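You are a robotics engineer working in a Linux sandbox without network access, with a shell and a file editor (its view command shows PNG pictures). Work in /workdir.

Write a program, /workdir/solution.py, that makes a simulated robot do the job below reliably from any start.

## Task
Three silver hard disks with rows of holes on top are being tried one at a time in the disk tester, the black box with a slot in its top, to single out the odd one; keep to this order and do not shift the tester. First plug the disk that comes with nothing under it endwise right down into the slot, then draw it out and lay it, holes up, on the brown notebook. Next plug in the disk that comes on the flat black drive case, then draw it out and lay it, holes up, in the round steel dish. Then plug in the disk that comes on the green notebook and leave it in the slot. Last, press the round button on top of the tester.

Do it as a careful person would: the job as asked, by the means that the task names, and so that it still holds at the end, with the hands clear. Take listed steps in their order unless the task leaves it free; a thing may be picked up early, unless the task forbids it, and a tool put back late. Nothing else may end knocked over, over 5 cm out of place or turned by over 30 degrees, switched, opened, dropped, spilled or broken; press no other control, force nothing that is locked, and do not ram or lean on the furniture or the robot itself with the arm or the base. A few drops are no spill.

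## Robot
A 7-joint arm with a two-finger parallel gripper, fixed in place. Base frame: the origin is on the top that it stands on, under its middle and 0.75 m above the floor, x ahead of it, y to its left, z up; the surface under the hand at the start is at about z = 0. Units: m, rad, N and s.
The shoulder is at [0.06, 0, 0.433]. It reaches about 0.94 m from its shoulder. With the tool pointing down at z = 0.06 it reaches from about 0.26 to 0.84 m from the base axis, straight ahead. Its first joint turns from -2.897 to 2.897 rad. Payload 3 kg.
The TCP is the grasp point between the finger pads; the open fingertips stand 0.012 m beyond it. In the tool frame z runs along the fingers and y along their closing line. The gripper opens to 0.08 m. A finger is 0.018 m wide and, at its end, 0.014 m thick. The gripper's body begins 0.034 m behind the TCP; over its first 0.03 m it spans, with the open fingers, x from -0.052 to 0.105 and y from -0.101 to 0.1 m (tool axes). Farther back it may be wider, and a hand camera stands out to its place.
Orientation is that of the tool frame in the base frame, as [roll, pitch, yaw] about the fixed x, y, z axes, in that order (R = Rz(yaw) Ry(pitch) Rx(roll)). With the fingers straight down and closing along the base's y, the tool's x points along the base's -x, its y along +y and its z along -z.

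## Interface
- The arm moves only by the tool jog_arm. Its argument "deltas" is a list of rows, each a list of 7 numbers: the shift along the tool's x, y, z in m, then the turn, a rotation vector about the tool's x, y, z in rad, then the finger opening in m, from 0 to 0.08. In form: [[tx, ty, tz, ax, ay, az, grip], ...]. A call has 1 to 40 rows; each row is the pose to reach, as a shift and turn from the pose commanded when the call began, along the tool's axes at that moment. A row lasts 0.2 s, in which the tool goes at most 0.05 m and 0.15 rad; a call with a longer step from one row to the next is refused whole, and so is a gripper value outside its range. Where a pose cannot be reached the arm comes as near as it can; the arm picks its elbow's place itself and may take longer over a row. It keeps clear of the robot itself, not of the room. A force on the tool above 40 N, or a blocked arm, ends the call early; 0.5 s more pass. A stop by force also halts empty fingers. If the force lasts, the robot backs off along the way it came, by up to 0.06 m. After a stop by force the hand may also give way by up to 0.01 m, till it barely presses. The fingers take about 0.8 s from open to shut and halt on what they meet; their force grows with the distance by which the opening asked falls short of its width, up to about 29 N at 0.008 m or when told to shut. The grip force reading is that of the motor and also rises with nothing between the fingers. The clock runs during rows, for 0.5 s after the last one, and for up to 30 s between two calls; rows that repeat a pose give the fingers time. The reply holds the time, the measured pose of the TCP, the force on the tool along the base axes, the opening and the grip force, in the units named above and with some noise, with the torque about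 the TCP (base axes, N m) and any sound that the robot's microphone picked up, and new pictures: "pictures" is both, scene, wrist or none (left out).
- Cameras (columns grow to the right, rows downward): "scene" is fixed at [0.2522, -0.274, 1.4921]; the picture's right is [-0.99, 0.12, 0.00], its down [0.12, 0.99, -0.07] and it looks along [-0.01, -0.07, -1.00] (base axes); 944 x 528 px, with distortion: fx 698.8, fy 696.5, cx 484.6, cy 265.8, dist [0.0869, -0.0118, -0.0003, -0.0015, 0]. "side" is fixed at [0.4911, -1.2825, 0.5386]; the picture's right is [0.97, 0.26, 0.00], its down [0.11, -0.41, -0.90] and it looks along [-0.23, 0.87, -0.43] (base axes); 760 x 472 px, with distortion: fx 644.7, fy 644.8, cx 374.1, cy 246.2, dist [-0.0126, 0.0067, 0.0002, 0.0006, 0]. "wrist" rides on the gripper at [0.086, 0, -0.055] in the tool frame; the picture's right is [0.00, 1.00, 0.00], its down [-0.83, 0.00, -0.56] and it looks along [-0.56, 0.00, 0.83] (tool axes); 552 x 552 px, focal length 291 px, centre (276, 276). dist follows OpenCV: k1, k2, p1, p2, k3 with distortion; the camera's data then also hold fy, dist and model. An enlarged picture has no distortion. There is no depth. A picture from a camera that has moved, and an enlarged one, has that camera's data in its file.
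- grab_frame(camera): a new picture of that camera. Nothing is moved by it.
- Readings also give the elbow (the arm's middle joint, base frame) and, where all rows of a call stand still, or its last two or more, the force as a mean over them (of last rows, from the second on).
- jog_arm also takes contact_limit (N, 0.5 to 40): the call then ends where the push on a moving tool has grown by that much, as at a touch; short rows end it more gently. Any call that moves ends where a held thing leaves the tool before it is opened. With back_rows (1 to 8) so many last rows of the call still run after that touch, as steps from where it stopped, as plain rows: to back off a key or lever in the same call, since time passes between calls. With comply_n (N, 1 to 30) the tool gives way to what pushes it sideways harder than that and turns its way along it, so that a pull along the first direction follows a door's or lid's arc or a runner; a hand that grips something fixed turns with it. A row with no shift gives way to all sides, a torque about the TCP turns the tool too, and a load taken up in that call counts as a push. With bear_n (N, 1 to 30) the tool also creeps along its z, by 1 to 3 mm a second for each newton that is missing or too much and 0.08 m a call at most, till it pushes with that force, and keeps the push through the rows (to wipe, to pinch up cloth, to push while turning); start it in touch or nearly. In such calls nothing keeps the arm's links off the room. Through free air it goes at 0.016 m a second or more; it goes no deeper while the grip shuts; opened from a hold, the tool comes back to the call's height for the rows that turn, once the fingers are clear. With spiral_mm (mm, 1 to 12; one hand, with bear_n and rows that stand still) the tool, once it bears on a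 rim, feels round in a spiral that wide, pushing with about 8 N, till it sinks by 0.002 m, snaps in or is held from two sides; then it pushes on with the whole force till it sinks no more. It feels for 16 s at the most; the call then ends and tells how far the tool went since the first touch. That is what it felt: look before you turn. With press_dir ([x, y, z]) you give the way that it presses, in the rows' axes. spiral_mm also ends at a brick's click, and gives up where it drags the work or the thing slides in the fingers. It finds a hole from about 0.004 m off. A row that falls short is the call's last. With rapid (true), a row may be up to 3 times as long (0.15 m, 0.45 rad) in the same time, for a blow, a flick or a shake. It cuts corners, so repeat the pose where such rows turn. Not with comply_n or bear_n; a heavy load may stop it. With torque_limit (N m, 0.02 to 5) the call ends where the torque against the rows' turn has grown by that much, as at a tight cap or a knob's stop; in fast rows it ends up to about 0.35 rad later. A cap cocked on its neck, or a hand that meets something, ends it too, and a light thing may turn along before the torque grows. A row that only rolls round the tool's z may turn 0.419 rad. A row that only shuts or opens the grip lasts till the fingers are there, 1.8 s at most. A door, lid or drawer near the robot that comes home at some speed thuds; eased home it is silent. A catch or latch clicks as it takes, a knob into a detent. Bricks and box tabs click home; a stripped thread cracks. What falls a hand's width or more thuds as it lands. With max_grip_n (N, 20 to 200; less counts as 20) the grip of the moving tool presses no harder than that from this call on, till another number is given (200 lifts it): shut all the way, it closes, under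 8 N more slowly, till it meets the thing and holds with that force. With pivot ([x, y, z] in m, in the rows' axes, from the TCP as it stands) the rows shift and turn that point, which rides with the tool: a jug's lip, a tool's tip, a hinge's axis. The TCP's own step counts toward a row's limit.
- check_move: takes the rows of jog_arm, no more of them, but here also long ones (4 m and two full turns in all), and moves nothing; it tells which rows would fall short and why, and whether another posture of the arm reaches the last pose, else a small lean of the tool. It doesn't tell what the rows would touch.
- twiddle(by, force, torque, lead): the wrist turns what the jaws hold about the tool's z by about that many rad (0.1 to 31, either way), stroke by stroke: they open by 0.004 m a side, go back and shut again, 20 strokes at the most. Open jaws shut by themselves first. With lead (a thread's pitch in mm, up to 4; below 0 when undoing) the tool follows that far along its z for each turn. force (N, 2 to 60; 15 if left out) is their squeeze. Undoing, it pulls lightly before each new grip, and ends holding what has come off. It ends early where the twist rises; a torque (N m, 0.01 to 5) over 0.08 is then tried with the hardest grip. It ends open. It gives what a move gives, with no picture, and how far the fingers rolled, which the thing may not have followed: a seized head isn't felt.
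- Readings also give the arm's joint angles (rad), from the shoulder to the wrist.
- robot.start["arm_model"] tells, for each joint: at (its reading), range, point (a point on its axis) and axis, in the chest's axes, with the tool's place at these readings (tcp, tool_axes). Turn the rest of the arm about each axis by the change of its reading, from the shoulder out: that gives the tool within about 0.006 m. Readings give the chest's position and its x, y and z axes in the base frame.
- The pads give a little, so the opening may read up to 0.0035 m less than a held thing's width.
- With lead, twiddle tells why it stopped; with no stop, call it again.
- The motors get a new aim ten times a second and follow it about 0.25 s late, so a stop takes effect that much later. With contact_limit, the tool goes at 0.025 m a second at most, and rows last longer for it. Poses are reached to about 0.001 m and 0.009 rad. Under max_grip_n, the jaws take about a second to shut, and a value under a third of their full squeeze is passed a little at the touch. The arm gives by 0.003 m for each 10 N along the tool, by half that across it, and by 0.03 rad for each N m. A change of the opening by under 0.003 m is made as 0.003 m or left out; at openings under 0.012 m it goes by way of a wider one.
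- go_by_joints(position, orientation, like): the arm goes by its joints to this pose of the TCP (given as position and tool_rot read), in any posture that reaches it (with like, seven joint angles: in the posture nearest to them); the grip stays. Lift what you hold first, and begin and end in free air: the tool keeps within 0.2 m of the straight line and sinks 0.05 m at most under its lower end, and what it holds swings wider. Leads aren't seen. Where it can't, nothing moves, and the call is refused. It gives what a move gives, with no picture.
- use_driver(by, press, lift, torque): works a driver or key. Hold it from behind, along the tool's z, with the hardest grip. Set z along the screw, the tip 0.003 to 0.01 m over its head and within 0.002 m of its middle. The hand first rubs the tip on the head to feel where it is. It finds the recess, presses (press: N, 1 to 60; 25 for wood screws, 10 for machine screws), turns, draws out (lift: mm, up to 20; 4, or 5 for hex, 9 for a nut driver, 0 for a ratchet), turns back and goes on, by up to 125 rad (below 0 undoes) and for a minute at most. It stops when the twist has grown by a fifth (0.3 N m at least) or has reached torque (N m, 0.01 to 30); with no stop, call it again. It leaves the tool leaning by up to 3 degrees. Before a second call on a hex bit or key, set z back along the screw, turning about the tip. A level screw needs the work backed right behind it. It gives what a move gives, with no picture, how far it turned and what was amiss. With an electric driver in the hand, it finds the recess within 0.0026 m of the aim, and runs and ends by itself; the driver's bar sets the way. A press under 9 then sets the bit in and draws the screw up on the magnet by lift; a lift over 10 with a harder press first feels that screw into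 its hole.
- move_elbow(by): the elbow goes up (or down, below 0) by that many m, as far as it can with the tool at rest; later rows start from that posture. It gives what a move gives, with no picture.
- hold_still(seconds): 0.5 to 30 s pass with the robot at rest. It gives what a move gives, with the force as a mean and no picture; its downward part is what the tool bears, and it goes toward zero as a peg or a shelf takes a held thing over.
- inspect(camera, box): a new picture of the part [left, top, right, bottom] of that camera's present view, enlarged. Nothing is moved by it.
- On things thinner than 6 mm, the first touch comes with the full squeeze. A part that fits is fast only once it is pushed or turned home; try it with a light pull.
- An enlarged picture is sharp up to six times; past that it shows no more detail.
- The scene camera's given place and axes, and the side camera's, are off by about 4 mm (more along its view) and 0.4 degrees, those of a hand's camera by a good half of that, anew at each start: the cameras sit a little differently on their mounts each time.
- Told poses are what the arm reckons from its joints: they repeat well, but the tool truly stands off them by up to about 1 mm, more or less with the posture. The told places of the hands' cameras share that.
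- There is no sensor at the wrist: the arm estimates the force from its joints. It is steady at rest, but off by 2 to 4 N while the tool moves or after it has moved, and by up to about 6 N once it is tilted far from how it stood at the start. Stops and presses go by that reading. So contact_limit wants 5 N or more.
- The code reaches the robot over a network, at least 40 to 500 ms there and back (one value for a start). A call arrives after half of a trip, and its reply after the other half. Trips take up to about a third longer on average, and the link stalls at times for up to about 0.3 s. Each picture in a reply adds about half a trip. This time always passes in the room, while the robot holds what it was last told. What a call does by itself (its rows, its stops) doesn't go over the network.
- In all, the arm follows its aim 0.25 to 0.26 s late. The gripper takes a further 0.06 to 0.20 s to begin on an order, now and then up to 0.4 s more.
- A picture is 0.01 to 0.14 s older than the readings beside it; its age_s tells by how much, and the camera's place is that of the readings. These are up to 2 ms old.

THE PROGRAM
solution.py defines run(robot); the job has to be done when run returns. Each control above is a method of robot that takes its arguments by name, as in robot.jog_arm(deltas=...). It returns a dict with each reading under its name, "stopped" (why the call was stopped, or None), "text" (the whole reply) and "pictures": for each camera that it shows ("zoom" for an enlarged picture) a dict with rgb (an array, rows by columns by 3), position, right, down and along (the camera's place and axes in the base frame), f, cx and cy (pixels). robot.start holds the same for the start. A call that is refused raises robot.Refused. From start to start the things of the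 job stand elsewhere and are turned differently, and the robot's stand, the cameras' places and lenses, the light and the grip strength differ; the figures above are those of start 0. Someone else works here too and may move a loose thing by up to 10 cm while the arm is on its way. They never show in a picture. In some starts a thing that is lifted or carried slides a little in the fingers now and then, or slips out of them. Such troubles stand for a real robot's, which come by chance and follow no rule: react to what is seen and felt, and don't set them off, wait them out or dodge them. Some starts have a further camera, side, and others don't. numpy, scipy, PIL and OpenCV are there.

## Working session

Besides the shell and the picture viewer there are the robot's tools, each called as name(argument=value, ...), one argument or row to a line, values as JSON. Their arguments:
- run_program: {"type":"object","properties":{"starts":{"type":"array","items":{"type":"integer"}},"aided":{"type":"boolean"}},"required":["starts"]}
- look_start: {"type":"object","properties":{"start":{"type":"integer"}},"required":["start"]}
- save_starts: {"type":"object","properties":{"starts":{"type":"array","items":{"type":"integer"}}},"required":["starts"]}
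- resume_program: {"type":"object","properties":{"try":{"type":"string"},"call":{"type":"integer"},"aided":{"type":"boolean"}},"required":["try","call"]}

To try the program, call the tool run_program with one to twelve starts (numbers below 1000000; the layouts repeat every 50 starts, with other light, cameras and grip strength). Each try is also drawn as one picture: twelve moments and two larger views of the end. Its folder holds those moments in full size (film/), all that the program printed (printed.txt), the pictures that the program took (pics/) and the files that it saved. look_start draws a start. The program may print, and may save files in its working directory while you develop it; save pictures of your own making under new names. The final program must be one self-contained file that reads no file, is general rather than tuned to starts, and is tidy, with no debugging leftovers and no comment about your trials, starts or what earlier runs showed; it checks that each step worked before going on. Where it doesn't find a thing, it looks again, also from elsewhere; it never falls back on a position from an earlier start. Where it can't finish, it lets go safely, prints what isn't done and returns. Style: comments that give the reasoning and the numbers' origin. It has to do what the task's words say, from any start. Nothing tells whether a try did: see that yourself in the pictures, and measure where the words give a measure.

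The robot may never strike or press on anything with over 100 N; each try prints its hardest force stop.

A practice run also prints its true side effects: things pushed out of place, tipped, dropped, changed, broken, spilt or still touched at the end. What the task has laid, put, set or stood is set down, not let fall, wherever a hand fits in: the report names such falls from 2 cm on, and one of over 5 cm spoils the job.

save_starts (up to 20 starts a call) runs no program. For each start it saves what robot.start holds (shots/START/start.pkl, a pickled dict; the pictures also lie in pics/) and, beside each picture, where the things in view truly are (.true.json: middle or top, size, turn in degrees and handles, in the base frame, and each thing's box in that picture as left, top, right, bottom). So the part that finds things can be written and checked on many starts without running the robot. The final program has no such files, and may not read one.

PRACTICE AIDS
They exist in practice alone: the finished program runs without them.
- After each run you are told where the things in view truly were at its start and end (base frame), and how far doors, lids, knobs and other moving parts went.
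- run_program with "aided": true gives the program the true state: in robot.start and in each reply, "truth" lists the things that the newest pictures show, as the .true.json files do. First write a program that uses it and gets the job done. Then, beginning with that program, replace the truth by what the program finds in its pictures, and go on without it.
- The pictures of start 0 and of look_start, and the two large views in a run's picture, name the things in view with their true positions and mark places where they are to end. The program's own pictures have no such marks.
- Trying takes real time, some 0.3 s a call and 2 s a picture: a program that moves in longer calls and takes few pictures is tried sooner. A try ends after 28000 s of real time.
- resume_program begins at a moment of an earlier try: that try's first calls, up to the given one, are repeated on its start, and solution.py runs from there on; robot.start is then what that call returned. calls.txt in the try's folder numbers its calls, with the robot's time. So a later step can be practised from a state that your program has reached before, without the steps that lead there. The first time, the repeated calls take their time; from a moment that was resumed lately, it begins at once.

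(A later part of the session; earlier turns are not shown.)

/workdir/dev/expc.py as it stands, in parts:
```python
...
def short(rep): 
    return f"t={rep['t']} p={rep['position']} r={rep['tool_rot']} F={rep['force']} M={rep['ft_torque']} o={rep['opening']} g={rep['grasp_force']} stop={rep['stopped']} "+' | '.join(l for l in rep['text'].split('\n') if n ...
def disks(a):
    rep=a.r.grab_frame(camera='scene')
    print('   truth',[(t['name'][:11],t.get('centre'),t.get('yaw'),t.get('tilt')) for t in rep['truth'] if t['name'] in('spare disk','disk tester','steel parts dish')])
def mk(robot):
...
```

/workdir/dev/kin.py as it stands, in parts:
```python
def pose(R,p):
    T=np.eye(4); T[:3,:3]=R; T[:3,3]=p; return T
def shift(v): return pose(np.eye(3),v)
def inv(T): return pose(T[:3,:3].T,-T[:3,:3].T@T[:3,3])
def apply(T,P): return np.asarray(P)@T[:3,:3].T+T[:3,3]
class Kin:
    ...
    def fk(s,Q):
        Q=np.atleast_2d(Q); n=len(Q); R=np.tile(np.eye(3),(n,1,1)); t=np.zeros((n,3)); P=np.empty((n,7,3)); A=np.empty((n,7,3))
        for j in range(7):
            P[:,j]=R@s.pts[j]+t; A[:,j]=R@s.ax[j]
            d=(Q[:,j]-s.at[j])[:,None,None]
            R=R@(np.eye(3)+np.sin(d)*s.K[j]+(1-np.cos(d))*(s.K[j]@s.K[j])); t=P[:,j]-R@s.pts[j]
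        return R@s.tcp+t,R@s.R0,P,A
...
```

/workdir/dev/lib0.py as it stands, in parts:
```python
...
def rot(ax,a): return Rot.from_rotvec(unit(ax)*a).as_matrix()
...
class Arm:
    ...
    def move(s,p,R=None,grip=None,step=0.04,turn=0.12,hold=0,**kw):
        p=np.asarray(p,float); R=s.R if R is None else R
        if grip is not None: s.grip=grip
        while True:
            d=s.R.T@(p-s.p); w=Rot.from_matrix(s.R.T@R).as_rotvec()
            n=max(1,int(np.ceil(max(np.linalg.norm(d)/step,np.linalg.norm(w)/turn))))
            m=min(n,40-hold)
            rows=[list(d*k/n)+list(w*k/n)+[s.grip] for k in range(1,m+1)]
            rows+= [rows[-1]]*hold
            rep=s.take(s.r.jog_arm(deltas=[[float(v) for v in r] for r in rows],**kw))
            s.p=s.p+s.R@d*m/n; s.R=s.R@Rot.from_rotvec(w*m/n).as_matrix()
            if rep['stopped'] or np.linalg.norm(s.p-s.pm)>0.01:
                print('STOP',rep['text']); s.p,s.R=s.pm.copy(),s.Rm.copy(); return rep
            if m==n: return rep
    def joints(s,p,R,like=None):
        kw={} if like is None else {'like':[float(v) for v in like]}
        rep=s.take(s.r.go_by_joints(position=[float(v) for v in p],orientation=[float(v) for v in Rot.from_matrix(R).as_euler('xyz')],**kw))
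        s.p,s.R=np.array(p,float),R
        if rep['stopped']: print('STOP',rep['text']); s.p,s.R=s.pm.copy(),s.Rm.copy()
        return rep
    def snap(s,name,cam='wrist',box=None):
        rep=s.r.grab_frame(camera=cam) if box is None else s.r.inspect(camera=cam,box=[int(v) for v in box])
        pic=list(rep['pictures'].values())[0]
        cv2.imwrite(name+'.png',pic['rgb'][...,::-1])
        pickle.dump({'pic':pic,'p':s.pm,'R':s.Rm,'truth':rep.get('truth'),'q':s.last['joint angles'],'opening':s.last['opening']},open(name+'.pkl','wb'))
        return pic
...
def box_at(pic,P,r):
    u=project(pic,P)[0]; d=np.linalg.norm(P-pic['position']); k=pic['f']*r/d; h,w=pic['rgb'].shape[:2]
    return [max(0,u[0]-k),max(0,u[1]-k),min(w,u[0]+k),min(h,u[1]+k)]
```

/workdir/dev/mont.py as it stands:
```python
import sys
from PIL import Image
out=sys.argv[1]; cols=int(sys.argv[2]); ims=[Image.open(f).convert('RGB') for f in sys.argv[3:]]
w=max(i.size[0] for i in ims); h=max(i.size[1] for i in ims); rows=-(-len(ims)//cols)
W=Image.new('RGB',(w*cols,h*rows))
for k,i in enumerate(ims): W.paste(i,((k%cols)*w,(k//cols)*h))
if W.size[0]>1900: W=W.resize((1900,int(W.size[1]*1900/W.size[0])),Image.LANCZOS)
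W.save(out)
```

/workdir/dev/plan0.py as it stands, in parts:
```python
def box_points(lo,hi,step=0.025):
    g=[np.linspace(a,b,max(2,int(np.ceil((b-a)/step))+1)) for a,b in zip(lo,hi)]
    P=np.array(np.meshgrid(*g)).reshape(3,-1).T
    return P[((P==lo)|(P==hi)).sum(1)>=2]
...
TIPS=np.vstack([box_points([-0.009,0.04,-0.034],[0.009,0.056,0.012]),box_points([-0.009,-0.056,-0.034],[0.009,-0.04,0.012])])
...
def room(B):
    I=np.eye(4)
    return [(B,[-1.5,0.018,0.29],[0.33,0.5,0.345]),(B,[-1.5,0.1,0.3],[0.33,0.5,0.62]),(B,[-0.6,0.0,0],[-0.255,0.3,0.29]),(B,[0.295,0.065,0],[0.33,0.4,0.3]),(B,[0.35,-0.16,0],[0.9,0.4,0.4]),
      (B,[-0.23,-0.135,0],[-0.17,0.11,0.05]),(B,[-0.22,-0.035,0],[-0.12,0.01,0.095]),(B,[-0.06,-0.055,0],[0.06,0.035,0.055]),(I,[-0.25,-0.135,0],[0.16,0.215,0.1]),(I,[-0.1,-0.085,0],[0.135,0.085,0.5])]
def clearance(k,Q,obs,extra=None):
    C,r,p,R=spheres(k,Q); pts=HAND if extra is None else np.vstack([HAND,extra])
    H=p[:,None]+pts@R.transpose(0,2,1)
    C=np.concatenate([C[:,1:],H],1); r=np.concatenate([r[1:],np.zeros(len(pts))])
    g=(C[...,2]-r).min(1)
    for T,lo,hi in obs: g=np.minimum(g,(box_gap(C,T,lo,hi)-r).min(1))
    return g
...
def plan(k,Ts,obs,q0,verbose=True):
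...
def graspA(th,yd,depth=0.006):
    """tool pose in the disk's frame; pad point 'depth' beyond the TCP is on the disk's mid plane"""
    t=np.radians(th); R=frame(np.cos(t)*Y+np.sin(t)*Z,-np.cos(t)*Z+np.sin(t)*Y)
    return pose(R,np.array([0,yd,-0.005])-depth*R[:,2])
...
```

resume_program(
  try="008_start6",
  call=27,
  aided=true,
)

```text
start 6: the program ran to its end; ended at 37 s after 12 calls; force stops 0; side effects: none; picture: runs/009_start6/film.png
truly, at the start (base frame, m): spare disk middle [0.35, 0.045, 0.005], turned 90.0 degrees; disk tester bay top [0.45, 0.53, 0.02], turned 0.0 degrees; brown notebook middle [0.265, 0.232, 0.004], turned -62.0 degrees; spare disk middle [0.5, 0.045, 0.021], turned 90.0 degrees; steel parts dish middle [0.64, 0.375, 0.021], turned 171.0 degrees; spare disk middle [0.67, 0.045, 0.012], turned 90.0 degrees; test button middle [0.485, 0.498, 0.055], slid to -0.0 (shut 0.0, open 0.002); laptop battery middle [0.6, 0.22, 0.009], turned 5.0 degrees; external drive middle [0.5, 0.05, 0.008], turned 0.0 degrees; brown notebook cover middle [0.265, 0.232, 0.008], turned to -0.0 degrees (shut 0.0, open 180.0); green notebook cover middle [0.68, 0.03, 0.007], turned to -0.0 degrees (shut 0.0, open 180.0); green notebook middle [0.68, 0.03, 0.003], turned 0.0 degrees; disk tester middle [0.45, 0.52, 0.028], turned 0.0 degrees
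truly, at the end (base frame, m): spare disk middle [0.389, 0.241, 0.056], turned -110.0 degrees; disk tester bay top [0.45, 0.53, 0.02], turned 0.0 degrees; brown notebook middle [0.265, 0.232, 0.004], turned -62.0 degrees; spare disk middle [0.5, 0.045, 0.021], turned 90.0 degrees; steel parts dish middle [0.64, 0.375, 0.021], turned 171.0 degrees; spare disk middle [0.67, 0.045, 0.012], turned 90.0 degrees; test button middle [0.485, 0.498, 0.055], slid to -0.0 (shut 0.0, open 0.002); brown notebook cover middle [0.265, 0.232, 0.008], turned to -0.0 degrees (shut 0.0, open 180.0); laptop battery middle [0.6, 0.22, 0.009], turned 5.0 degrees; external drive middle [0.5, 0.05, 0.008], turned 0.0 degrees; disk tester middle [0.45, 0.52, 0.028], turned 0.0 degrees; small white plug middle [0.181, 0.434, 0.004], turned 154.0 degrees; black power adapter middle [0.25, 0.517, 0.039], turned 0.0 degrees; power strip middle [0.25, 0.512, 0.021], turned 0.0 degrees; disk tester cord middle [0.325, 0.551, 0.031]; black usb plug middle [0.138, 0.411, 0.004], turned -92.0 degrees
truly, parts that move: test button slides from 0 (shut) to 2 (open) mm: -0 at the start, -0 to -0 on the way, -0 at the end; brown notebook cover turns from 0 (shut) to 180 (open) degrees: -0 at the start, -0 to -0 on the way, -0 at the end; green notebook cover turns from 0 (shut) to 180 (open) degrees: -0 at the start, -0 to -0 on the way, -0 at the end

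tool_rot: [-3.123, -0.513, 1.043]
force: [-1.3, -1.4, -2.0]
ft_torque: [0.21, -0.15, 0.0]
opening: 0.08
grasp_force: 0.0
joint angles: [-0.054, 0.572, 0.386, 2.803, -0.318, -0.572, -3.651]
elbow: [0.2969, 0.0181, 0.6568]
out of reach, approached as far as the arm can: row 3 (row 3: joint 6, 7 at its end (1 is at the shoulder); short by 0.006 m and 0.017 rad)
joints allow a turn about the tool's z of: [6.283, 0.0]
chest position: [-0.0002, 0.0, 0.433]
chest axes: [[1.0, 0.0, 0.0], [0.0, 1.0, 0.0], [0.0, 0.0, 1.0]]
t=33.5 p=[0.3989, 0.2227, 0.1295] r=[-3.123, -0.513, 1.043] F=[-1.3, -1.4, -2.0] M=[0.21, -0.15, 0.0] o=0.08 g=0.0 stop=None out of reach, approached as far as the arm can: row 3 (row 3: joint 6, 7 at its end (1 is at the shoulder); short by 0.006 m and 0.017 rad)
STOP t: 34.9
position: [0.3995, 0.2239, 0.1207]
tool_rot: [-3.119, -0.501, 1.051]
force: [-1.6, -1.1, -1.2]
ft_torque: [0.05, -0.19, -0.03]
opening: 0.0
grasp_force: 6.5
joint angles: [-0.037, 0.597, 0.372, 2.782, -0.312, -0.565, -3.663]
elbow: [0.302, 0.021, 0.6508]
out of reach, approached as far as the arm can: row 1 (row 1: joint 6, 7 at its end (1 is at the shoulder); short by 0.012 m and 0.017 rad)
joints allow a turn about the tool's z of: [6.283, 0.0]
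chest position: [-0.0002, 0.0, 0.433]
chest axes: [[1.0, 0.0, 0.0], [0.0, 1.0, 0.0], [0.0, 0.0, 1.0]]
t=34.9 p=[0.3995, 0.2239, 0.1207] r=[-3.119, -0.501, 1.051] F=[-1.6, -1.1, -1.2] M=[0.05, -0.19, -0.03] o=0.0 g=6.5 stop=None out of reach, approached as far as the arm can: row 1 (row 1: joint 6, 7 at its end (1 is at the shoulder); short by 0.012 m and 0.017 rad)
   truth [('spare disk', [0.389, 0.241, 0.056], -110.0, 90), ('spare disk', [0.5, 0.045, 0.021], 90.0, 0), ('steel parts', [0.64, 0.375, 0.021], 171.0, 0), ('spare disk', [0.67, 0.045, 0.012], 90.0, 0), ('disk tester', [0.45, 0.52, 0.028], 0.0, 0)]
[-0.037, 0.597, 0.372, 2.782, -0.312, -0.565, -3.663]
t=36.2 p=[0.3991, 0.2274, 0.1795] r=[3.136, -0.525, 1.042] F=[-0.5, -1.4, -0.9] M=[-0.07, -0.06, -0.07] o=0.0 g=31.5 stop=None 
   truth [('spare disk', [0.389, 0.241, 0.056], -110.0, 90), ('spare disk', [0.5, 0.045, 0.021], 90.0, 0), ('steel parts', [0.64, 0.375, 0.021], 171.0, 0), ('spare disk', [0.67, 0.045, 0.012], 90.0, 0), ('disk tester', [0.45, 0.52, 0.028], 0.0, 0)]
plan n 112 gap 0.007 margin 0.47 [-0.3449  1.0903  1.0081  2.1221 -1.37    0.3461 -3.1543] [-0.0691  1.2596  0.9063  1.8381 -1.418   0.3437 -3.0921]
path gap 0.04363256007759542 min z 0.1363797349274182
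```

```bash
cd /workdir/runs/009_start6; cut -c1-230 printed.txt | grep -v '^\(joint\|elbow\|chest\|ft_\|grasp\|opening\|tool_rot\)' | head -24; python3 ../../dev/mont.py /tmp/a.png 4 ../008_start6/held.png ../008_start6/st.png ../008_start6/r0.png r0.png r2.png h2.png h3.png in.png
```

```text
t=31.1 p=[0.3989, 0.2273, 0.1596] r=[3.14, -0.524, 1.049] F=[-1.1, -1.0, -2.3] M=[0.25, -0.28, 0.17] o=0.08 g=0.2 stop=None 
[0.017, 0.442, 0.319, 2.834, -0.433, -0.546, -3.491]
STOP t: 32.3
position: [0.3966, 0.2218, 0.138]
force: [-0.8, 0.2, -1.7]
out of reach, approached as far as the arm can: row 2 (row 2: joint 6, 7 at its end (1 is at the shoulder); short by 0.025 m and 0.017 rad)
t=32.3 p=[0.3966, 0.2218, 0.138] r=[-3.131, -0.518, 1.047] F=[-0.8, 0.2, -1.7] M=[0.13, -0.03, 0.04] o=0.08 g=0.1 stop=None out of reach, approached as far as the arm can: row 2 (row 2: joint 6, 7 at its end (1 is at the shoulder)
STOP t: 33.5
position: [0.3989, 0.2227, 0.1295]
force: [-1.3, -1.4, -2.0]
out of reach, approached as far as the arm can: row 3 (row 3: joint 6, 7 at its end (1 is at the shoulder); short by 0.006 m and 0.017 rad)
t=33.5 p=[0.3989, 0.2227, 0.1295] r=[-3.123, -0.513, 1.043] F=[-1.3, -1.4, -2.0] M=[0.21, -0.15, 0.0] o=0.08 g=0.0 stop=None out of reach, approached as far as the arm can: row 3 (row 3: joint 6, 7 at its end (1 is at the shoulder
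STOP t: 34.9
position: [0.3995, 0.2239, 0.1207]
force: [-1.6, -1.1, -1.2]
out of reach, approached as far as the arm can: row 1 (row 1: joint 6, 7 at its end (1 is at the shoulder); short by 0.012 m and 0.017 rad)
t=34.9 p=[0.3995, 0.2239, 0.1207] r=[-3.119, -0.501, 1.051] F=[-1.6, -1.1, -1.2] M=[0.05, -0.19, -0.03] o=0.0 g=6.5 stop=None out of reach, approached as far as the arm can: row 1 (row 1: joint 6, 7 at its end (1 is at the shoulde
   truth [('spare disk', [0.389, 0.241, 0.056], -110.0, 90), ('spare disk', [0.5, 0.045, 0.021], 90.0, 0), ('steel parts', [0.64, 0.375, 0.021], 171.0, 0), ('spare disk', [0.67, 0.045, 0.012], 90.0, 0), ('disk tester', [0.45, 0.52
[-0.037, 0.597, 0.372, 2.782, -0.312, -0.565, -3.663]
t=36.2 p=[0.3991, 0.2274, 0.1795] r=[3.136, -0.525, 1.042] F=[-0.5, -1.4, -0.9] M=[-0.07, -0.06, -0.07] o=0.0 g=31.5 stop=None 
   truth [('spare disk', [0.389, 0.241, 0.056], -110.0, 90), ('spare disk', [0.5, 0.045, 0.021], 90.0, 0), ('steel parts', [0.64, 0.375, 0.021], 171.0, 0), ('spare disk', [0.67, 0.045, 0.012], 90.0, 0), ('disk tester', [0.45, 0.52
plan n 112 gap 0.007 margin 0.47 [-0.3449  1.0903  1.0081  2.1221 -1.37    0.3461 -3.1543] [-0.0691  1.2596  0.9063  1.8381 -1.418   0.3437 -3.0921]
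path gap 0.04363256007759542 min z 0.1363797349274182Traceback (most recent call last):
  File "/workdir/runs/009_start6/../../dev/mont.py", line 3, in <module>
    out=sys.argv[1]; cols=int(sys.argv[2]); ims=[Image.open(f).convert('RGB') for f in sys.argv[3:]]
                                                 ~~~~~~~~~~^^^
    fp = builtins.open(filename, "rb")
FileNotFoundError: [Errno 2] No such file or directory: 'h2.png'
```

View /tmp/a.png

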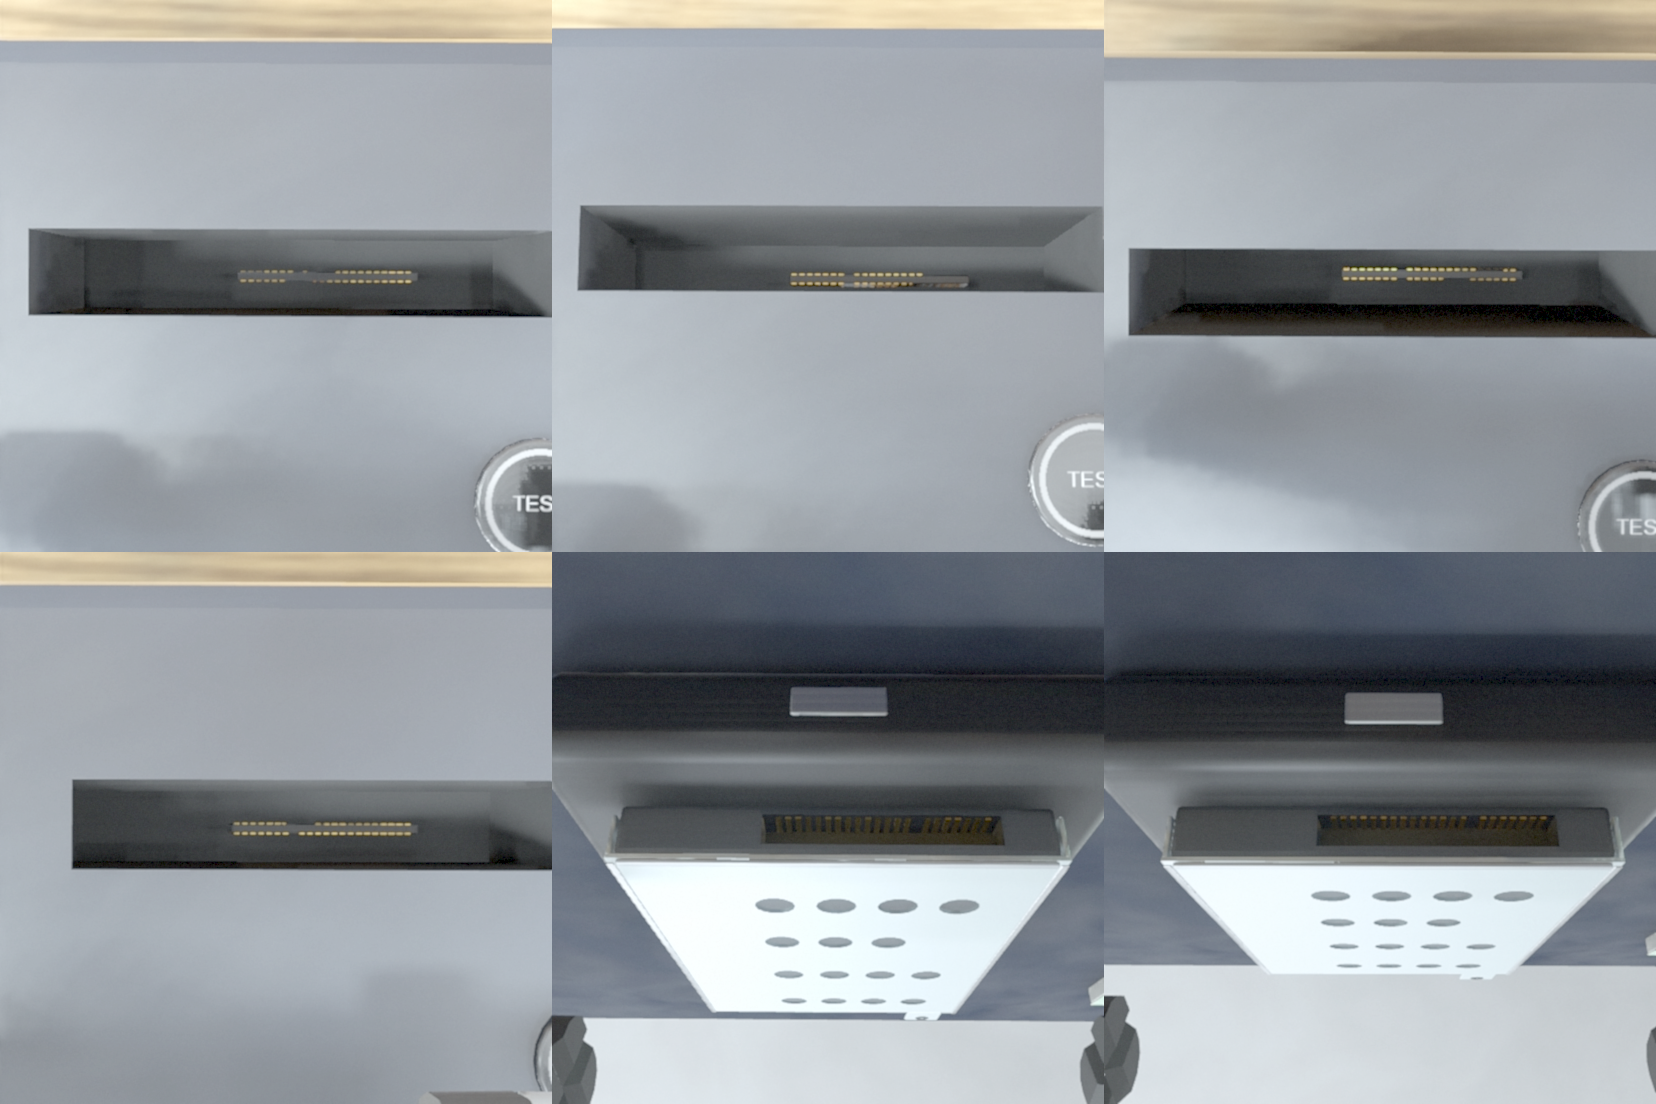

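```bash
cd /workdir; cat >> dev/plan0.py <<'E'
def route(k,q0,q1,obs,extra=None,want=0.02):
    def gap(A,Bq,n=14):
        f=np.linspace(0,1,n)[None,:,None]; Q=A[:,None]+f*(Bq-A)[:,None]
        return clearance(k,Q.reshape(-1,7),obs,extra).reshape(len(Q),n).min(1)
    need=min(want,clearance(k,np.array([q0,q1]),obs,extra).min()-0.002)
    if gap(q0[None],q1[None],40)[0]>=need: return [q1]
    rng=np.random.default_rng(1)
    for sig in (0.25,0.4,0.6,0.8):
        V=np.clip((q0+q1)/2+rng.normal(0,sig,(150,7))-[0,sig,0,0,0,0,0],k.lo+.1,k.hi-.1); V=V[clearance(k,V,obs,extra)>want]
        V=V[np.argsort(np.linalg.norm(V-q0,axis=1)+np.linalg.norm(V-q1,axis=1))]
        for v in V:
            if gap(np.array([q0,v]),np.array([v,q1]),30).min()>=need: return [v,q1]
    raise RuntimeError('no route')
E
cat >> dev/expc.py <<'E'
def travel(a,k,Ts,obs,extra=None):
    q0=np.array(a.last['joint angles']); q=plan(k,Ts,obs,q0)[0]; way=route(k,q0,q,obs,extra); print('route',way)
    for w in way:
        n=int(np.ceil(np.abs(w-q0).max()/0.8))
        for i in range(1,n+1):
            qq=q0+(w-q0)*i/n; p,R,_,_=k.fk(qq)
            if i==n and w is way[-1]: p,R=[Ts[0][:3,3]],[Ts[0][:3,:3]]
            rep=a.joints(p[0],R[0],qq); assert not rep['stopped']
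        q0=w
    print(short(rep))
E
cat > dev/exp7.py <<'E'
def run(robot):
    a,k,go,mv=mk(robot)
    B=shift([0.45,0.53,0]); sd=robot.grab_frame(camera='side')['pictures']['side']; obs=room(B)+[(B,[-2,-2,-1],[2,2,0.035])]
    up=pose(np.column_stack([X,-Z,Y]),[0,0.005,0.051])
    S=B@shift([-0.05,-0.3,0])@pose(rot(Z,np.radians(-30)),[0,0,0])@up
    G2=graspA(120,-0.033)
    travel(a,k,[shift([0,0,0.07])@S@G2,S@G2],obs+[(S,[-.036,-.06,-.01],[.036,.051,0])],TIPS); a.snap('r0'); 
    mv(S@G2@shift([0,0,-0.03])); mv(S@G2,step=0.005,contact_limit=6); a.snap('r1'); mv(S@G2,grip=0,hold=2); disks(a); print(a.last['joint angles'])
    mv(shift([0,0,0.09])@S@G2,step=0.02); a.snap('r2'); disks(a);  a.snap('r_side','side',box_at(sd,a.pm,0.1))
    slot=B@shift([0,0,0.02])@up
    held=apply(inv(G2),box_points([-.036,-.06,-.01],[.036,.051,0]))
    travel(a,k,[shift([0,-0.08,0.06])@slot@G2,shift([0,0,0.05])@slot@G2,slot@G2],obs,held)
    mv(shift([0,-0.02,0.05])@slot@G2); a.snap('h2'); a.snap('h2z','wrist',[126,230,426,530])
    mv(shift([0,0,0.042])@slot@G2); a.snap('h3'); a.snap('h3_side','side',box_at(sd,a.pm,0.1)); disks(a)
    for z in [0.033,0.025,0.015,0.008,0.004,0.002,0,-0.002,-0.004,-0.006]:
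        rep=mv(shift([0,0,z])@slot@G2,step=0.003,contact_limit=12,hold=2)
        if rep['stopped']: break
    a.snap('in'); a.snap('in_side','side',box_at(sd,a.pm,0.1)); disks(a)
E
sed -i "s/print('STOP',rep\['text'\])/print('STOP')/g" dev/lib0.py
cat dev/lib0.py dev/kin.py dev/plan0.py dev/expc.py dev/exp7.py > solution.py
```

```text
(no output)
```

resume_program(
  try="008_start6",
  call=27,
  aided=true,
)

```text
start 6: the program ran to its end; ended at 65 s after 38 calls; force stops 0; side effects: spare disk is still touched; picture: runs/010_start6/film.png
truly, at the start (base frame, m): spare disk middle [0.35, 0.045, 0.005], turned 90.0 degrees; disk tester bay top [0.45, 0.53, 0.02], turned 0.0 degrees; brown notebook middle [0.265, 0.232, 0.004], turned -62.0 degrees; spare disk middle [0.5, 0.045, 0.021], turned 90.0 degrees; steel parts dish middle [0.64, 0.375, 0.021], turned 171.0 degrees; spare disk middle [0.67, 0.045, 0.012], turned 90.0 degrees; test button middle [0.485, 0.498, 0.055], slid to -0.0 (shut 0.0, open 0.002); laptop battery middle [0.6, 0.22, 0.009], turned 5.0 degrees; external drive middle [0.5, 0.05, 0.008], turned 0.0 degrees; brown notebook cover middle [0.265, 0.232, 0.008], turned to -0.0 degrees (shut 0.0, open 180.0); green notebook cover middle [0.68, 0.03, 0.007], turned to -0.0 degrees (shut 0.0, open 180.0); green notebook middle [0.68, 0.03, 0.003], turned 0.0 degrees; disk tester middle [0.45, 0.52, 0.028], turned 0.0 degrees
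truly, at the end (base frame, m): spare disk middle [0.451, 0.53, 0.076], turned 88.0 degrees; disk tester bay top [0.45, 0.53, 0.02], turned 0.0 degrees; brown notebook middle [0.265, 0.232, 0.004], turned -62.0 degrees; spare disk middle [0.5, 0.045, 0.021], turned 90.0 degrees; steel parts dish middle [0.64, 0.375, 0.021], turned 171.0 degrees; spare disk middle [0.67, 0.045, 0.012], turned 90.0 degrees; test button middle [0.485, 0.498, 0.055], slid to -0.0 (shut 0.0, open 0.002); disk tester middle [0.45, 0.52, 0.028], turned 0.0 degrees; disk tester cord middle [0.325, 0.551, 0.031]; black power adapter middle [0.25, 0.517, 0.039], turned 0.0 degrees; power strip middle [0.25, 0.512, 0.021], turned 0.0 degrees; power strip switch middle [0.25, 0.604, 0.045], turned to -12.0 degrees (shut -12.0, open 12.0); power strip cord middle [0.263, 0.706, 0.042]; sponge middle [0.49, 0.67, 0.339]; paint brush middle [0.35, 0.67, 0.331], turned 86.0 degrees; small white plug middle [0.181, 0.434, 0.004], turned 154.0 degrees
truly, parts that move: test button slides from 0 (shut) to 2 (open) mm: -0 at the start, -0 to -0 on the way, -0 at the end; brown notebook cover turns from 0 (shut) to 180 (open) degrees: -0 at the start, -0 to -0 on the way, -0 at the end; green notebook cover turns from 0 (shut) to 180 (open) degrees: -0 at the start, -0 to -0 on the way, -0 at the end; power strip switch turns from -12 (shut) to 12 (open) degrees: -12 at the start, -12 to -12 on the way, -12 at the end
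0.4918, -3.1232])]
t=48.2 p=[0.4503, 0.4476, 0.1689] r=[3.138, -0.525, 1.574] F=[-1.4, -1.3, -3.1] M=[-0.06, -0.28, 0.08] o=0.0715 g=41.6 stop=None 
t=49.2 p=[0.4499, 0.5071, 0.1588] r=[3.138, -0.525, 1.574] F=[-1.1, -1.7, -1.7] M=[0.05, -0.35, -0.1] o=0.0715 g=41.6 stop=None 
t=50.4 p=[0.4499, 0.5268, 0.1511] r=[3.14, -0.525, 1.574] F=[-1.2, -2.5, -2.3] M=[0.08, -0.38, -0.03] o=0.0715 g=42.0 stop=None 
   truth [('spare disk', [0.45, 0.53, 0.118], 46.0, 90), ('spare disk', [0.5, 0.045, 0.021], 90.0, 0), ('steel parts', [0.64, 0.375, 0.021], 171.0, 0), ('spare disk', [0.67, 0.045, 0.012], 90.0, 0), ('disk tester', [0.45, 0.52, 0.028], 0.0, 0)]
t=52.6 p=[0.4501, 0.527, 0.142] r=[3.14, -0.525, 1.574] F=[-2.0, -1.1, -2.2] M=[-0.03, -0.27, 0.0] o=0.0715 g=42.2 stop=None mean force: [-1.85, -1.16, -2.13]
t=54.2 p=[0.4498, 0.527, 0.1344] r=[3.14, -0.525, 1.574] F=[-0.6, -1.2, -1.9] M=[0.03, -0.18, -0.02] o=0.0715 g=42.4 stop=None mean force: [-0.68, -1.28, -2.0]
t=56.0 p=[0.45, 0.5273, 0.1243] r=[3.14, -0.525, 1.574] F=[-0.7, -0.8, -1.8] M=[-0.09, -0.16, -0.08] o=0.0715 g=40.9 stop=None mean force: [-0.74, -0.81, -1.92]
t=57.5 p=[0.4502, 0.5272, 0.117] r=[3.14, -0.525, 1.574] F=[-2.0, -0.6, -2.2] M=[0.08, -0.24, -0.04] o=0.0715 g=42.0 stop=None mean force: [-1.96, -0.6, -2.23]
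t=58.9 p=[0.4498, 0.5272, 0.1138] r=[3.14, -0.525, 1.574] F=[-1.2, -1.1, 0.2] M=[0.08, -0.3, 0.06] o=0.0715 g=41.9 stop=None mean force: [-1.33, -1.15, -0.05]
t=60.1 p=[0.45, 0.5273, 0.1136] r=[3.138, -0.527, 1.574] F=[-1.3, -1.5, 2.9] M=[0.1, -0.31, 0.06] o=0.0715 g=41.8 stop=None mean force: [-1.41, -1.46, 2.99]
t=61.3 p=[0.4507, 0.5277, 0.1132] r=[3.138, -0.529, 1.575] F=[-1.3, -1.3, 6.4] M=[0.1, -0.26, 0.04] o=0.0715 g=41.8 stop=None mean force: [-1.35, -1.26, 6.46]
t=62.5 p=[0.4507, 0.5278, 0.1129] r=[3.136, -0.53, 1.576] F=[-1.9, -1.8, 10.9] M=[0.04, -0.36, -0.07] o=0.0715 g=42.0 stop=None mean force: [-1.96, -1.66, 10.61]
t=63.6 p=[0.4505, 0.5274, 0.1125] r=[3.136, -0.532, 1.576] F=[-2.1, -0.6, 13.1] M=[0.03, -0.37, -0.08] o=0.0715 g=42.0 stop=None mean force: [-2.12, -0.67, 13.05]
t=64.8 p=[0.4509, 0.527, 0.1096] r=[-3.142, -0.527, 1.573] F=[-2.2, -2.4, 12.2] M=[-0.23, 0.0, -0.02] o=0.0715 g=42.6 stop=None mean force: [-1.71, -1.93, 12.22]
   truth [('spare disk', [0.451, 0.53, 0.076], 88.0, 90), ('spare disk', [0.5, 0.045, 0.021], 90.0, 0), ('steel parts', [0.64, 0.375, 0.021], 171.0, 0), ('spare disk', [0.67, 0.045, 0.012], 90.0, 0), ('disk tester', [0.45, 0.52, 0.028], 0.0, 0)]
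```

```bash
cd /workdir/runs/010_start6; cut -c1-250 printed.txt | head -12; python3 ../../dev/mont.py /tmp/a.png 4 ../008_start6/held.png ../008_start6/st.png ../008_start6/r0.png r0.png r2.png h2.png h3.png in.png
```

```text
plan n 98 gap 0.018 margin 0.39 [-1.1461  1.1715  1.1222  2.6461 -2.161   0.5591 -2.4374] [-1.0587  1.3178  0.9488  2.5319 -2.3719  0.5759 -2.3856]
route [array([-1.0803, -0.0393,  0.3818,  2.8988, -0.2317,  0.874 , -2.4722]), array([-1.1461,  1.1715,  1.1222,  2.6461, -2.161 ,  0.5591, -2.4374])]
t=39.2 p=[0.3984, 0.2271, 0.1587] r=[3.139, -0.52, 1.044] F=[-1.0, -1.5, -0.5] M=[0.06, -0.12, -0.23] o=0.08 g=0.0 stop=None 
t=40.4 p=[0.3903, 0.2147, 0.1149] r=[-3.141, -0.523, 1.044] F=[-1.1, -0.5, -1.8] M=[0.03, -0.06, -0.13] o=0.08 g=0.0 stop=None 
t=42.1 p=[0.3981, 0.2272, 0.0895] r=[-3.142, -0.522, 1.042] F=[-0.7, -1.7, -1.2] M=[0.07, -0.28, 0.05] o=0.08 g=0.1 stop=None 
t=44.0 p=[0.3983, 0.2271, 0.0896] r=[-3.14, -0.522, 1.049] F=[-1.4, -1.7, -0.2] M=[0.06, -0.24, -0.04] o=0.0715 g=41.4 stop=None mean force: [-1.19, -1.63, -0.36]
   truth [('spare disk', [0.4, 0.23, 0.056], -109.0, 90), ('spare disk', [0.5, 0.045, 0.021], 90.0, 0), ('steel parts', [0.64, 0.375, 0.021], 171.0, 0), ('spare disk', [0.67, 0.045, 0.012], 90.0, 0), ('disk tester', [0.45, 0.52, 0.028], 0.0, 0)]
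[-1.021, 1.269, 0.941, 2.524, -2.377, 0.538, -2.335]
t=45.8 p=[0.398, 0.2278, 0.1794] r=[-3.14, -0.52, 1.049] F=[-0.8, -0.7, -2.7] M=[0.01, -0.25, -0.12] o=0.0715 g=42.4 stop=None 
   truth [('spare disk', [0.4, 0.23, 0.146], -83.0, 90), ('spare disk', [0.5, 0.045, 0.021], 90.0, 0), ('steel parts', [0.64, 0.375, 0.021], 171.0, 0), ('spare disk', [0.67, 0.045, 0.012], 90.0, 0), ('disk tester', [0.45, 0.52, 0.028], 0.0, 0)]
plan n 112 gap 0.007 margin 0.34 [-0.4329  1.2381  1.1117  2.1137 -1.5069  0.4918 -3.1232] [-0.1608  1.3905  1.0271  1.8331 -1.5614  0.4797 -3.0746]
route [array([-0.4329,  1.2381,  1.1117,  2.1137, -1.5069,  0.4918, -3.1232])]
```

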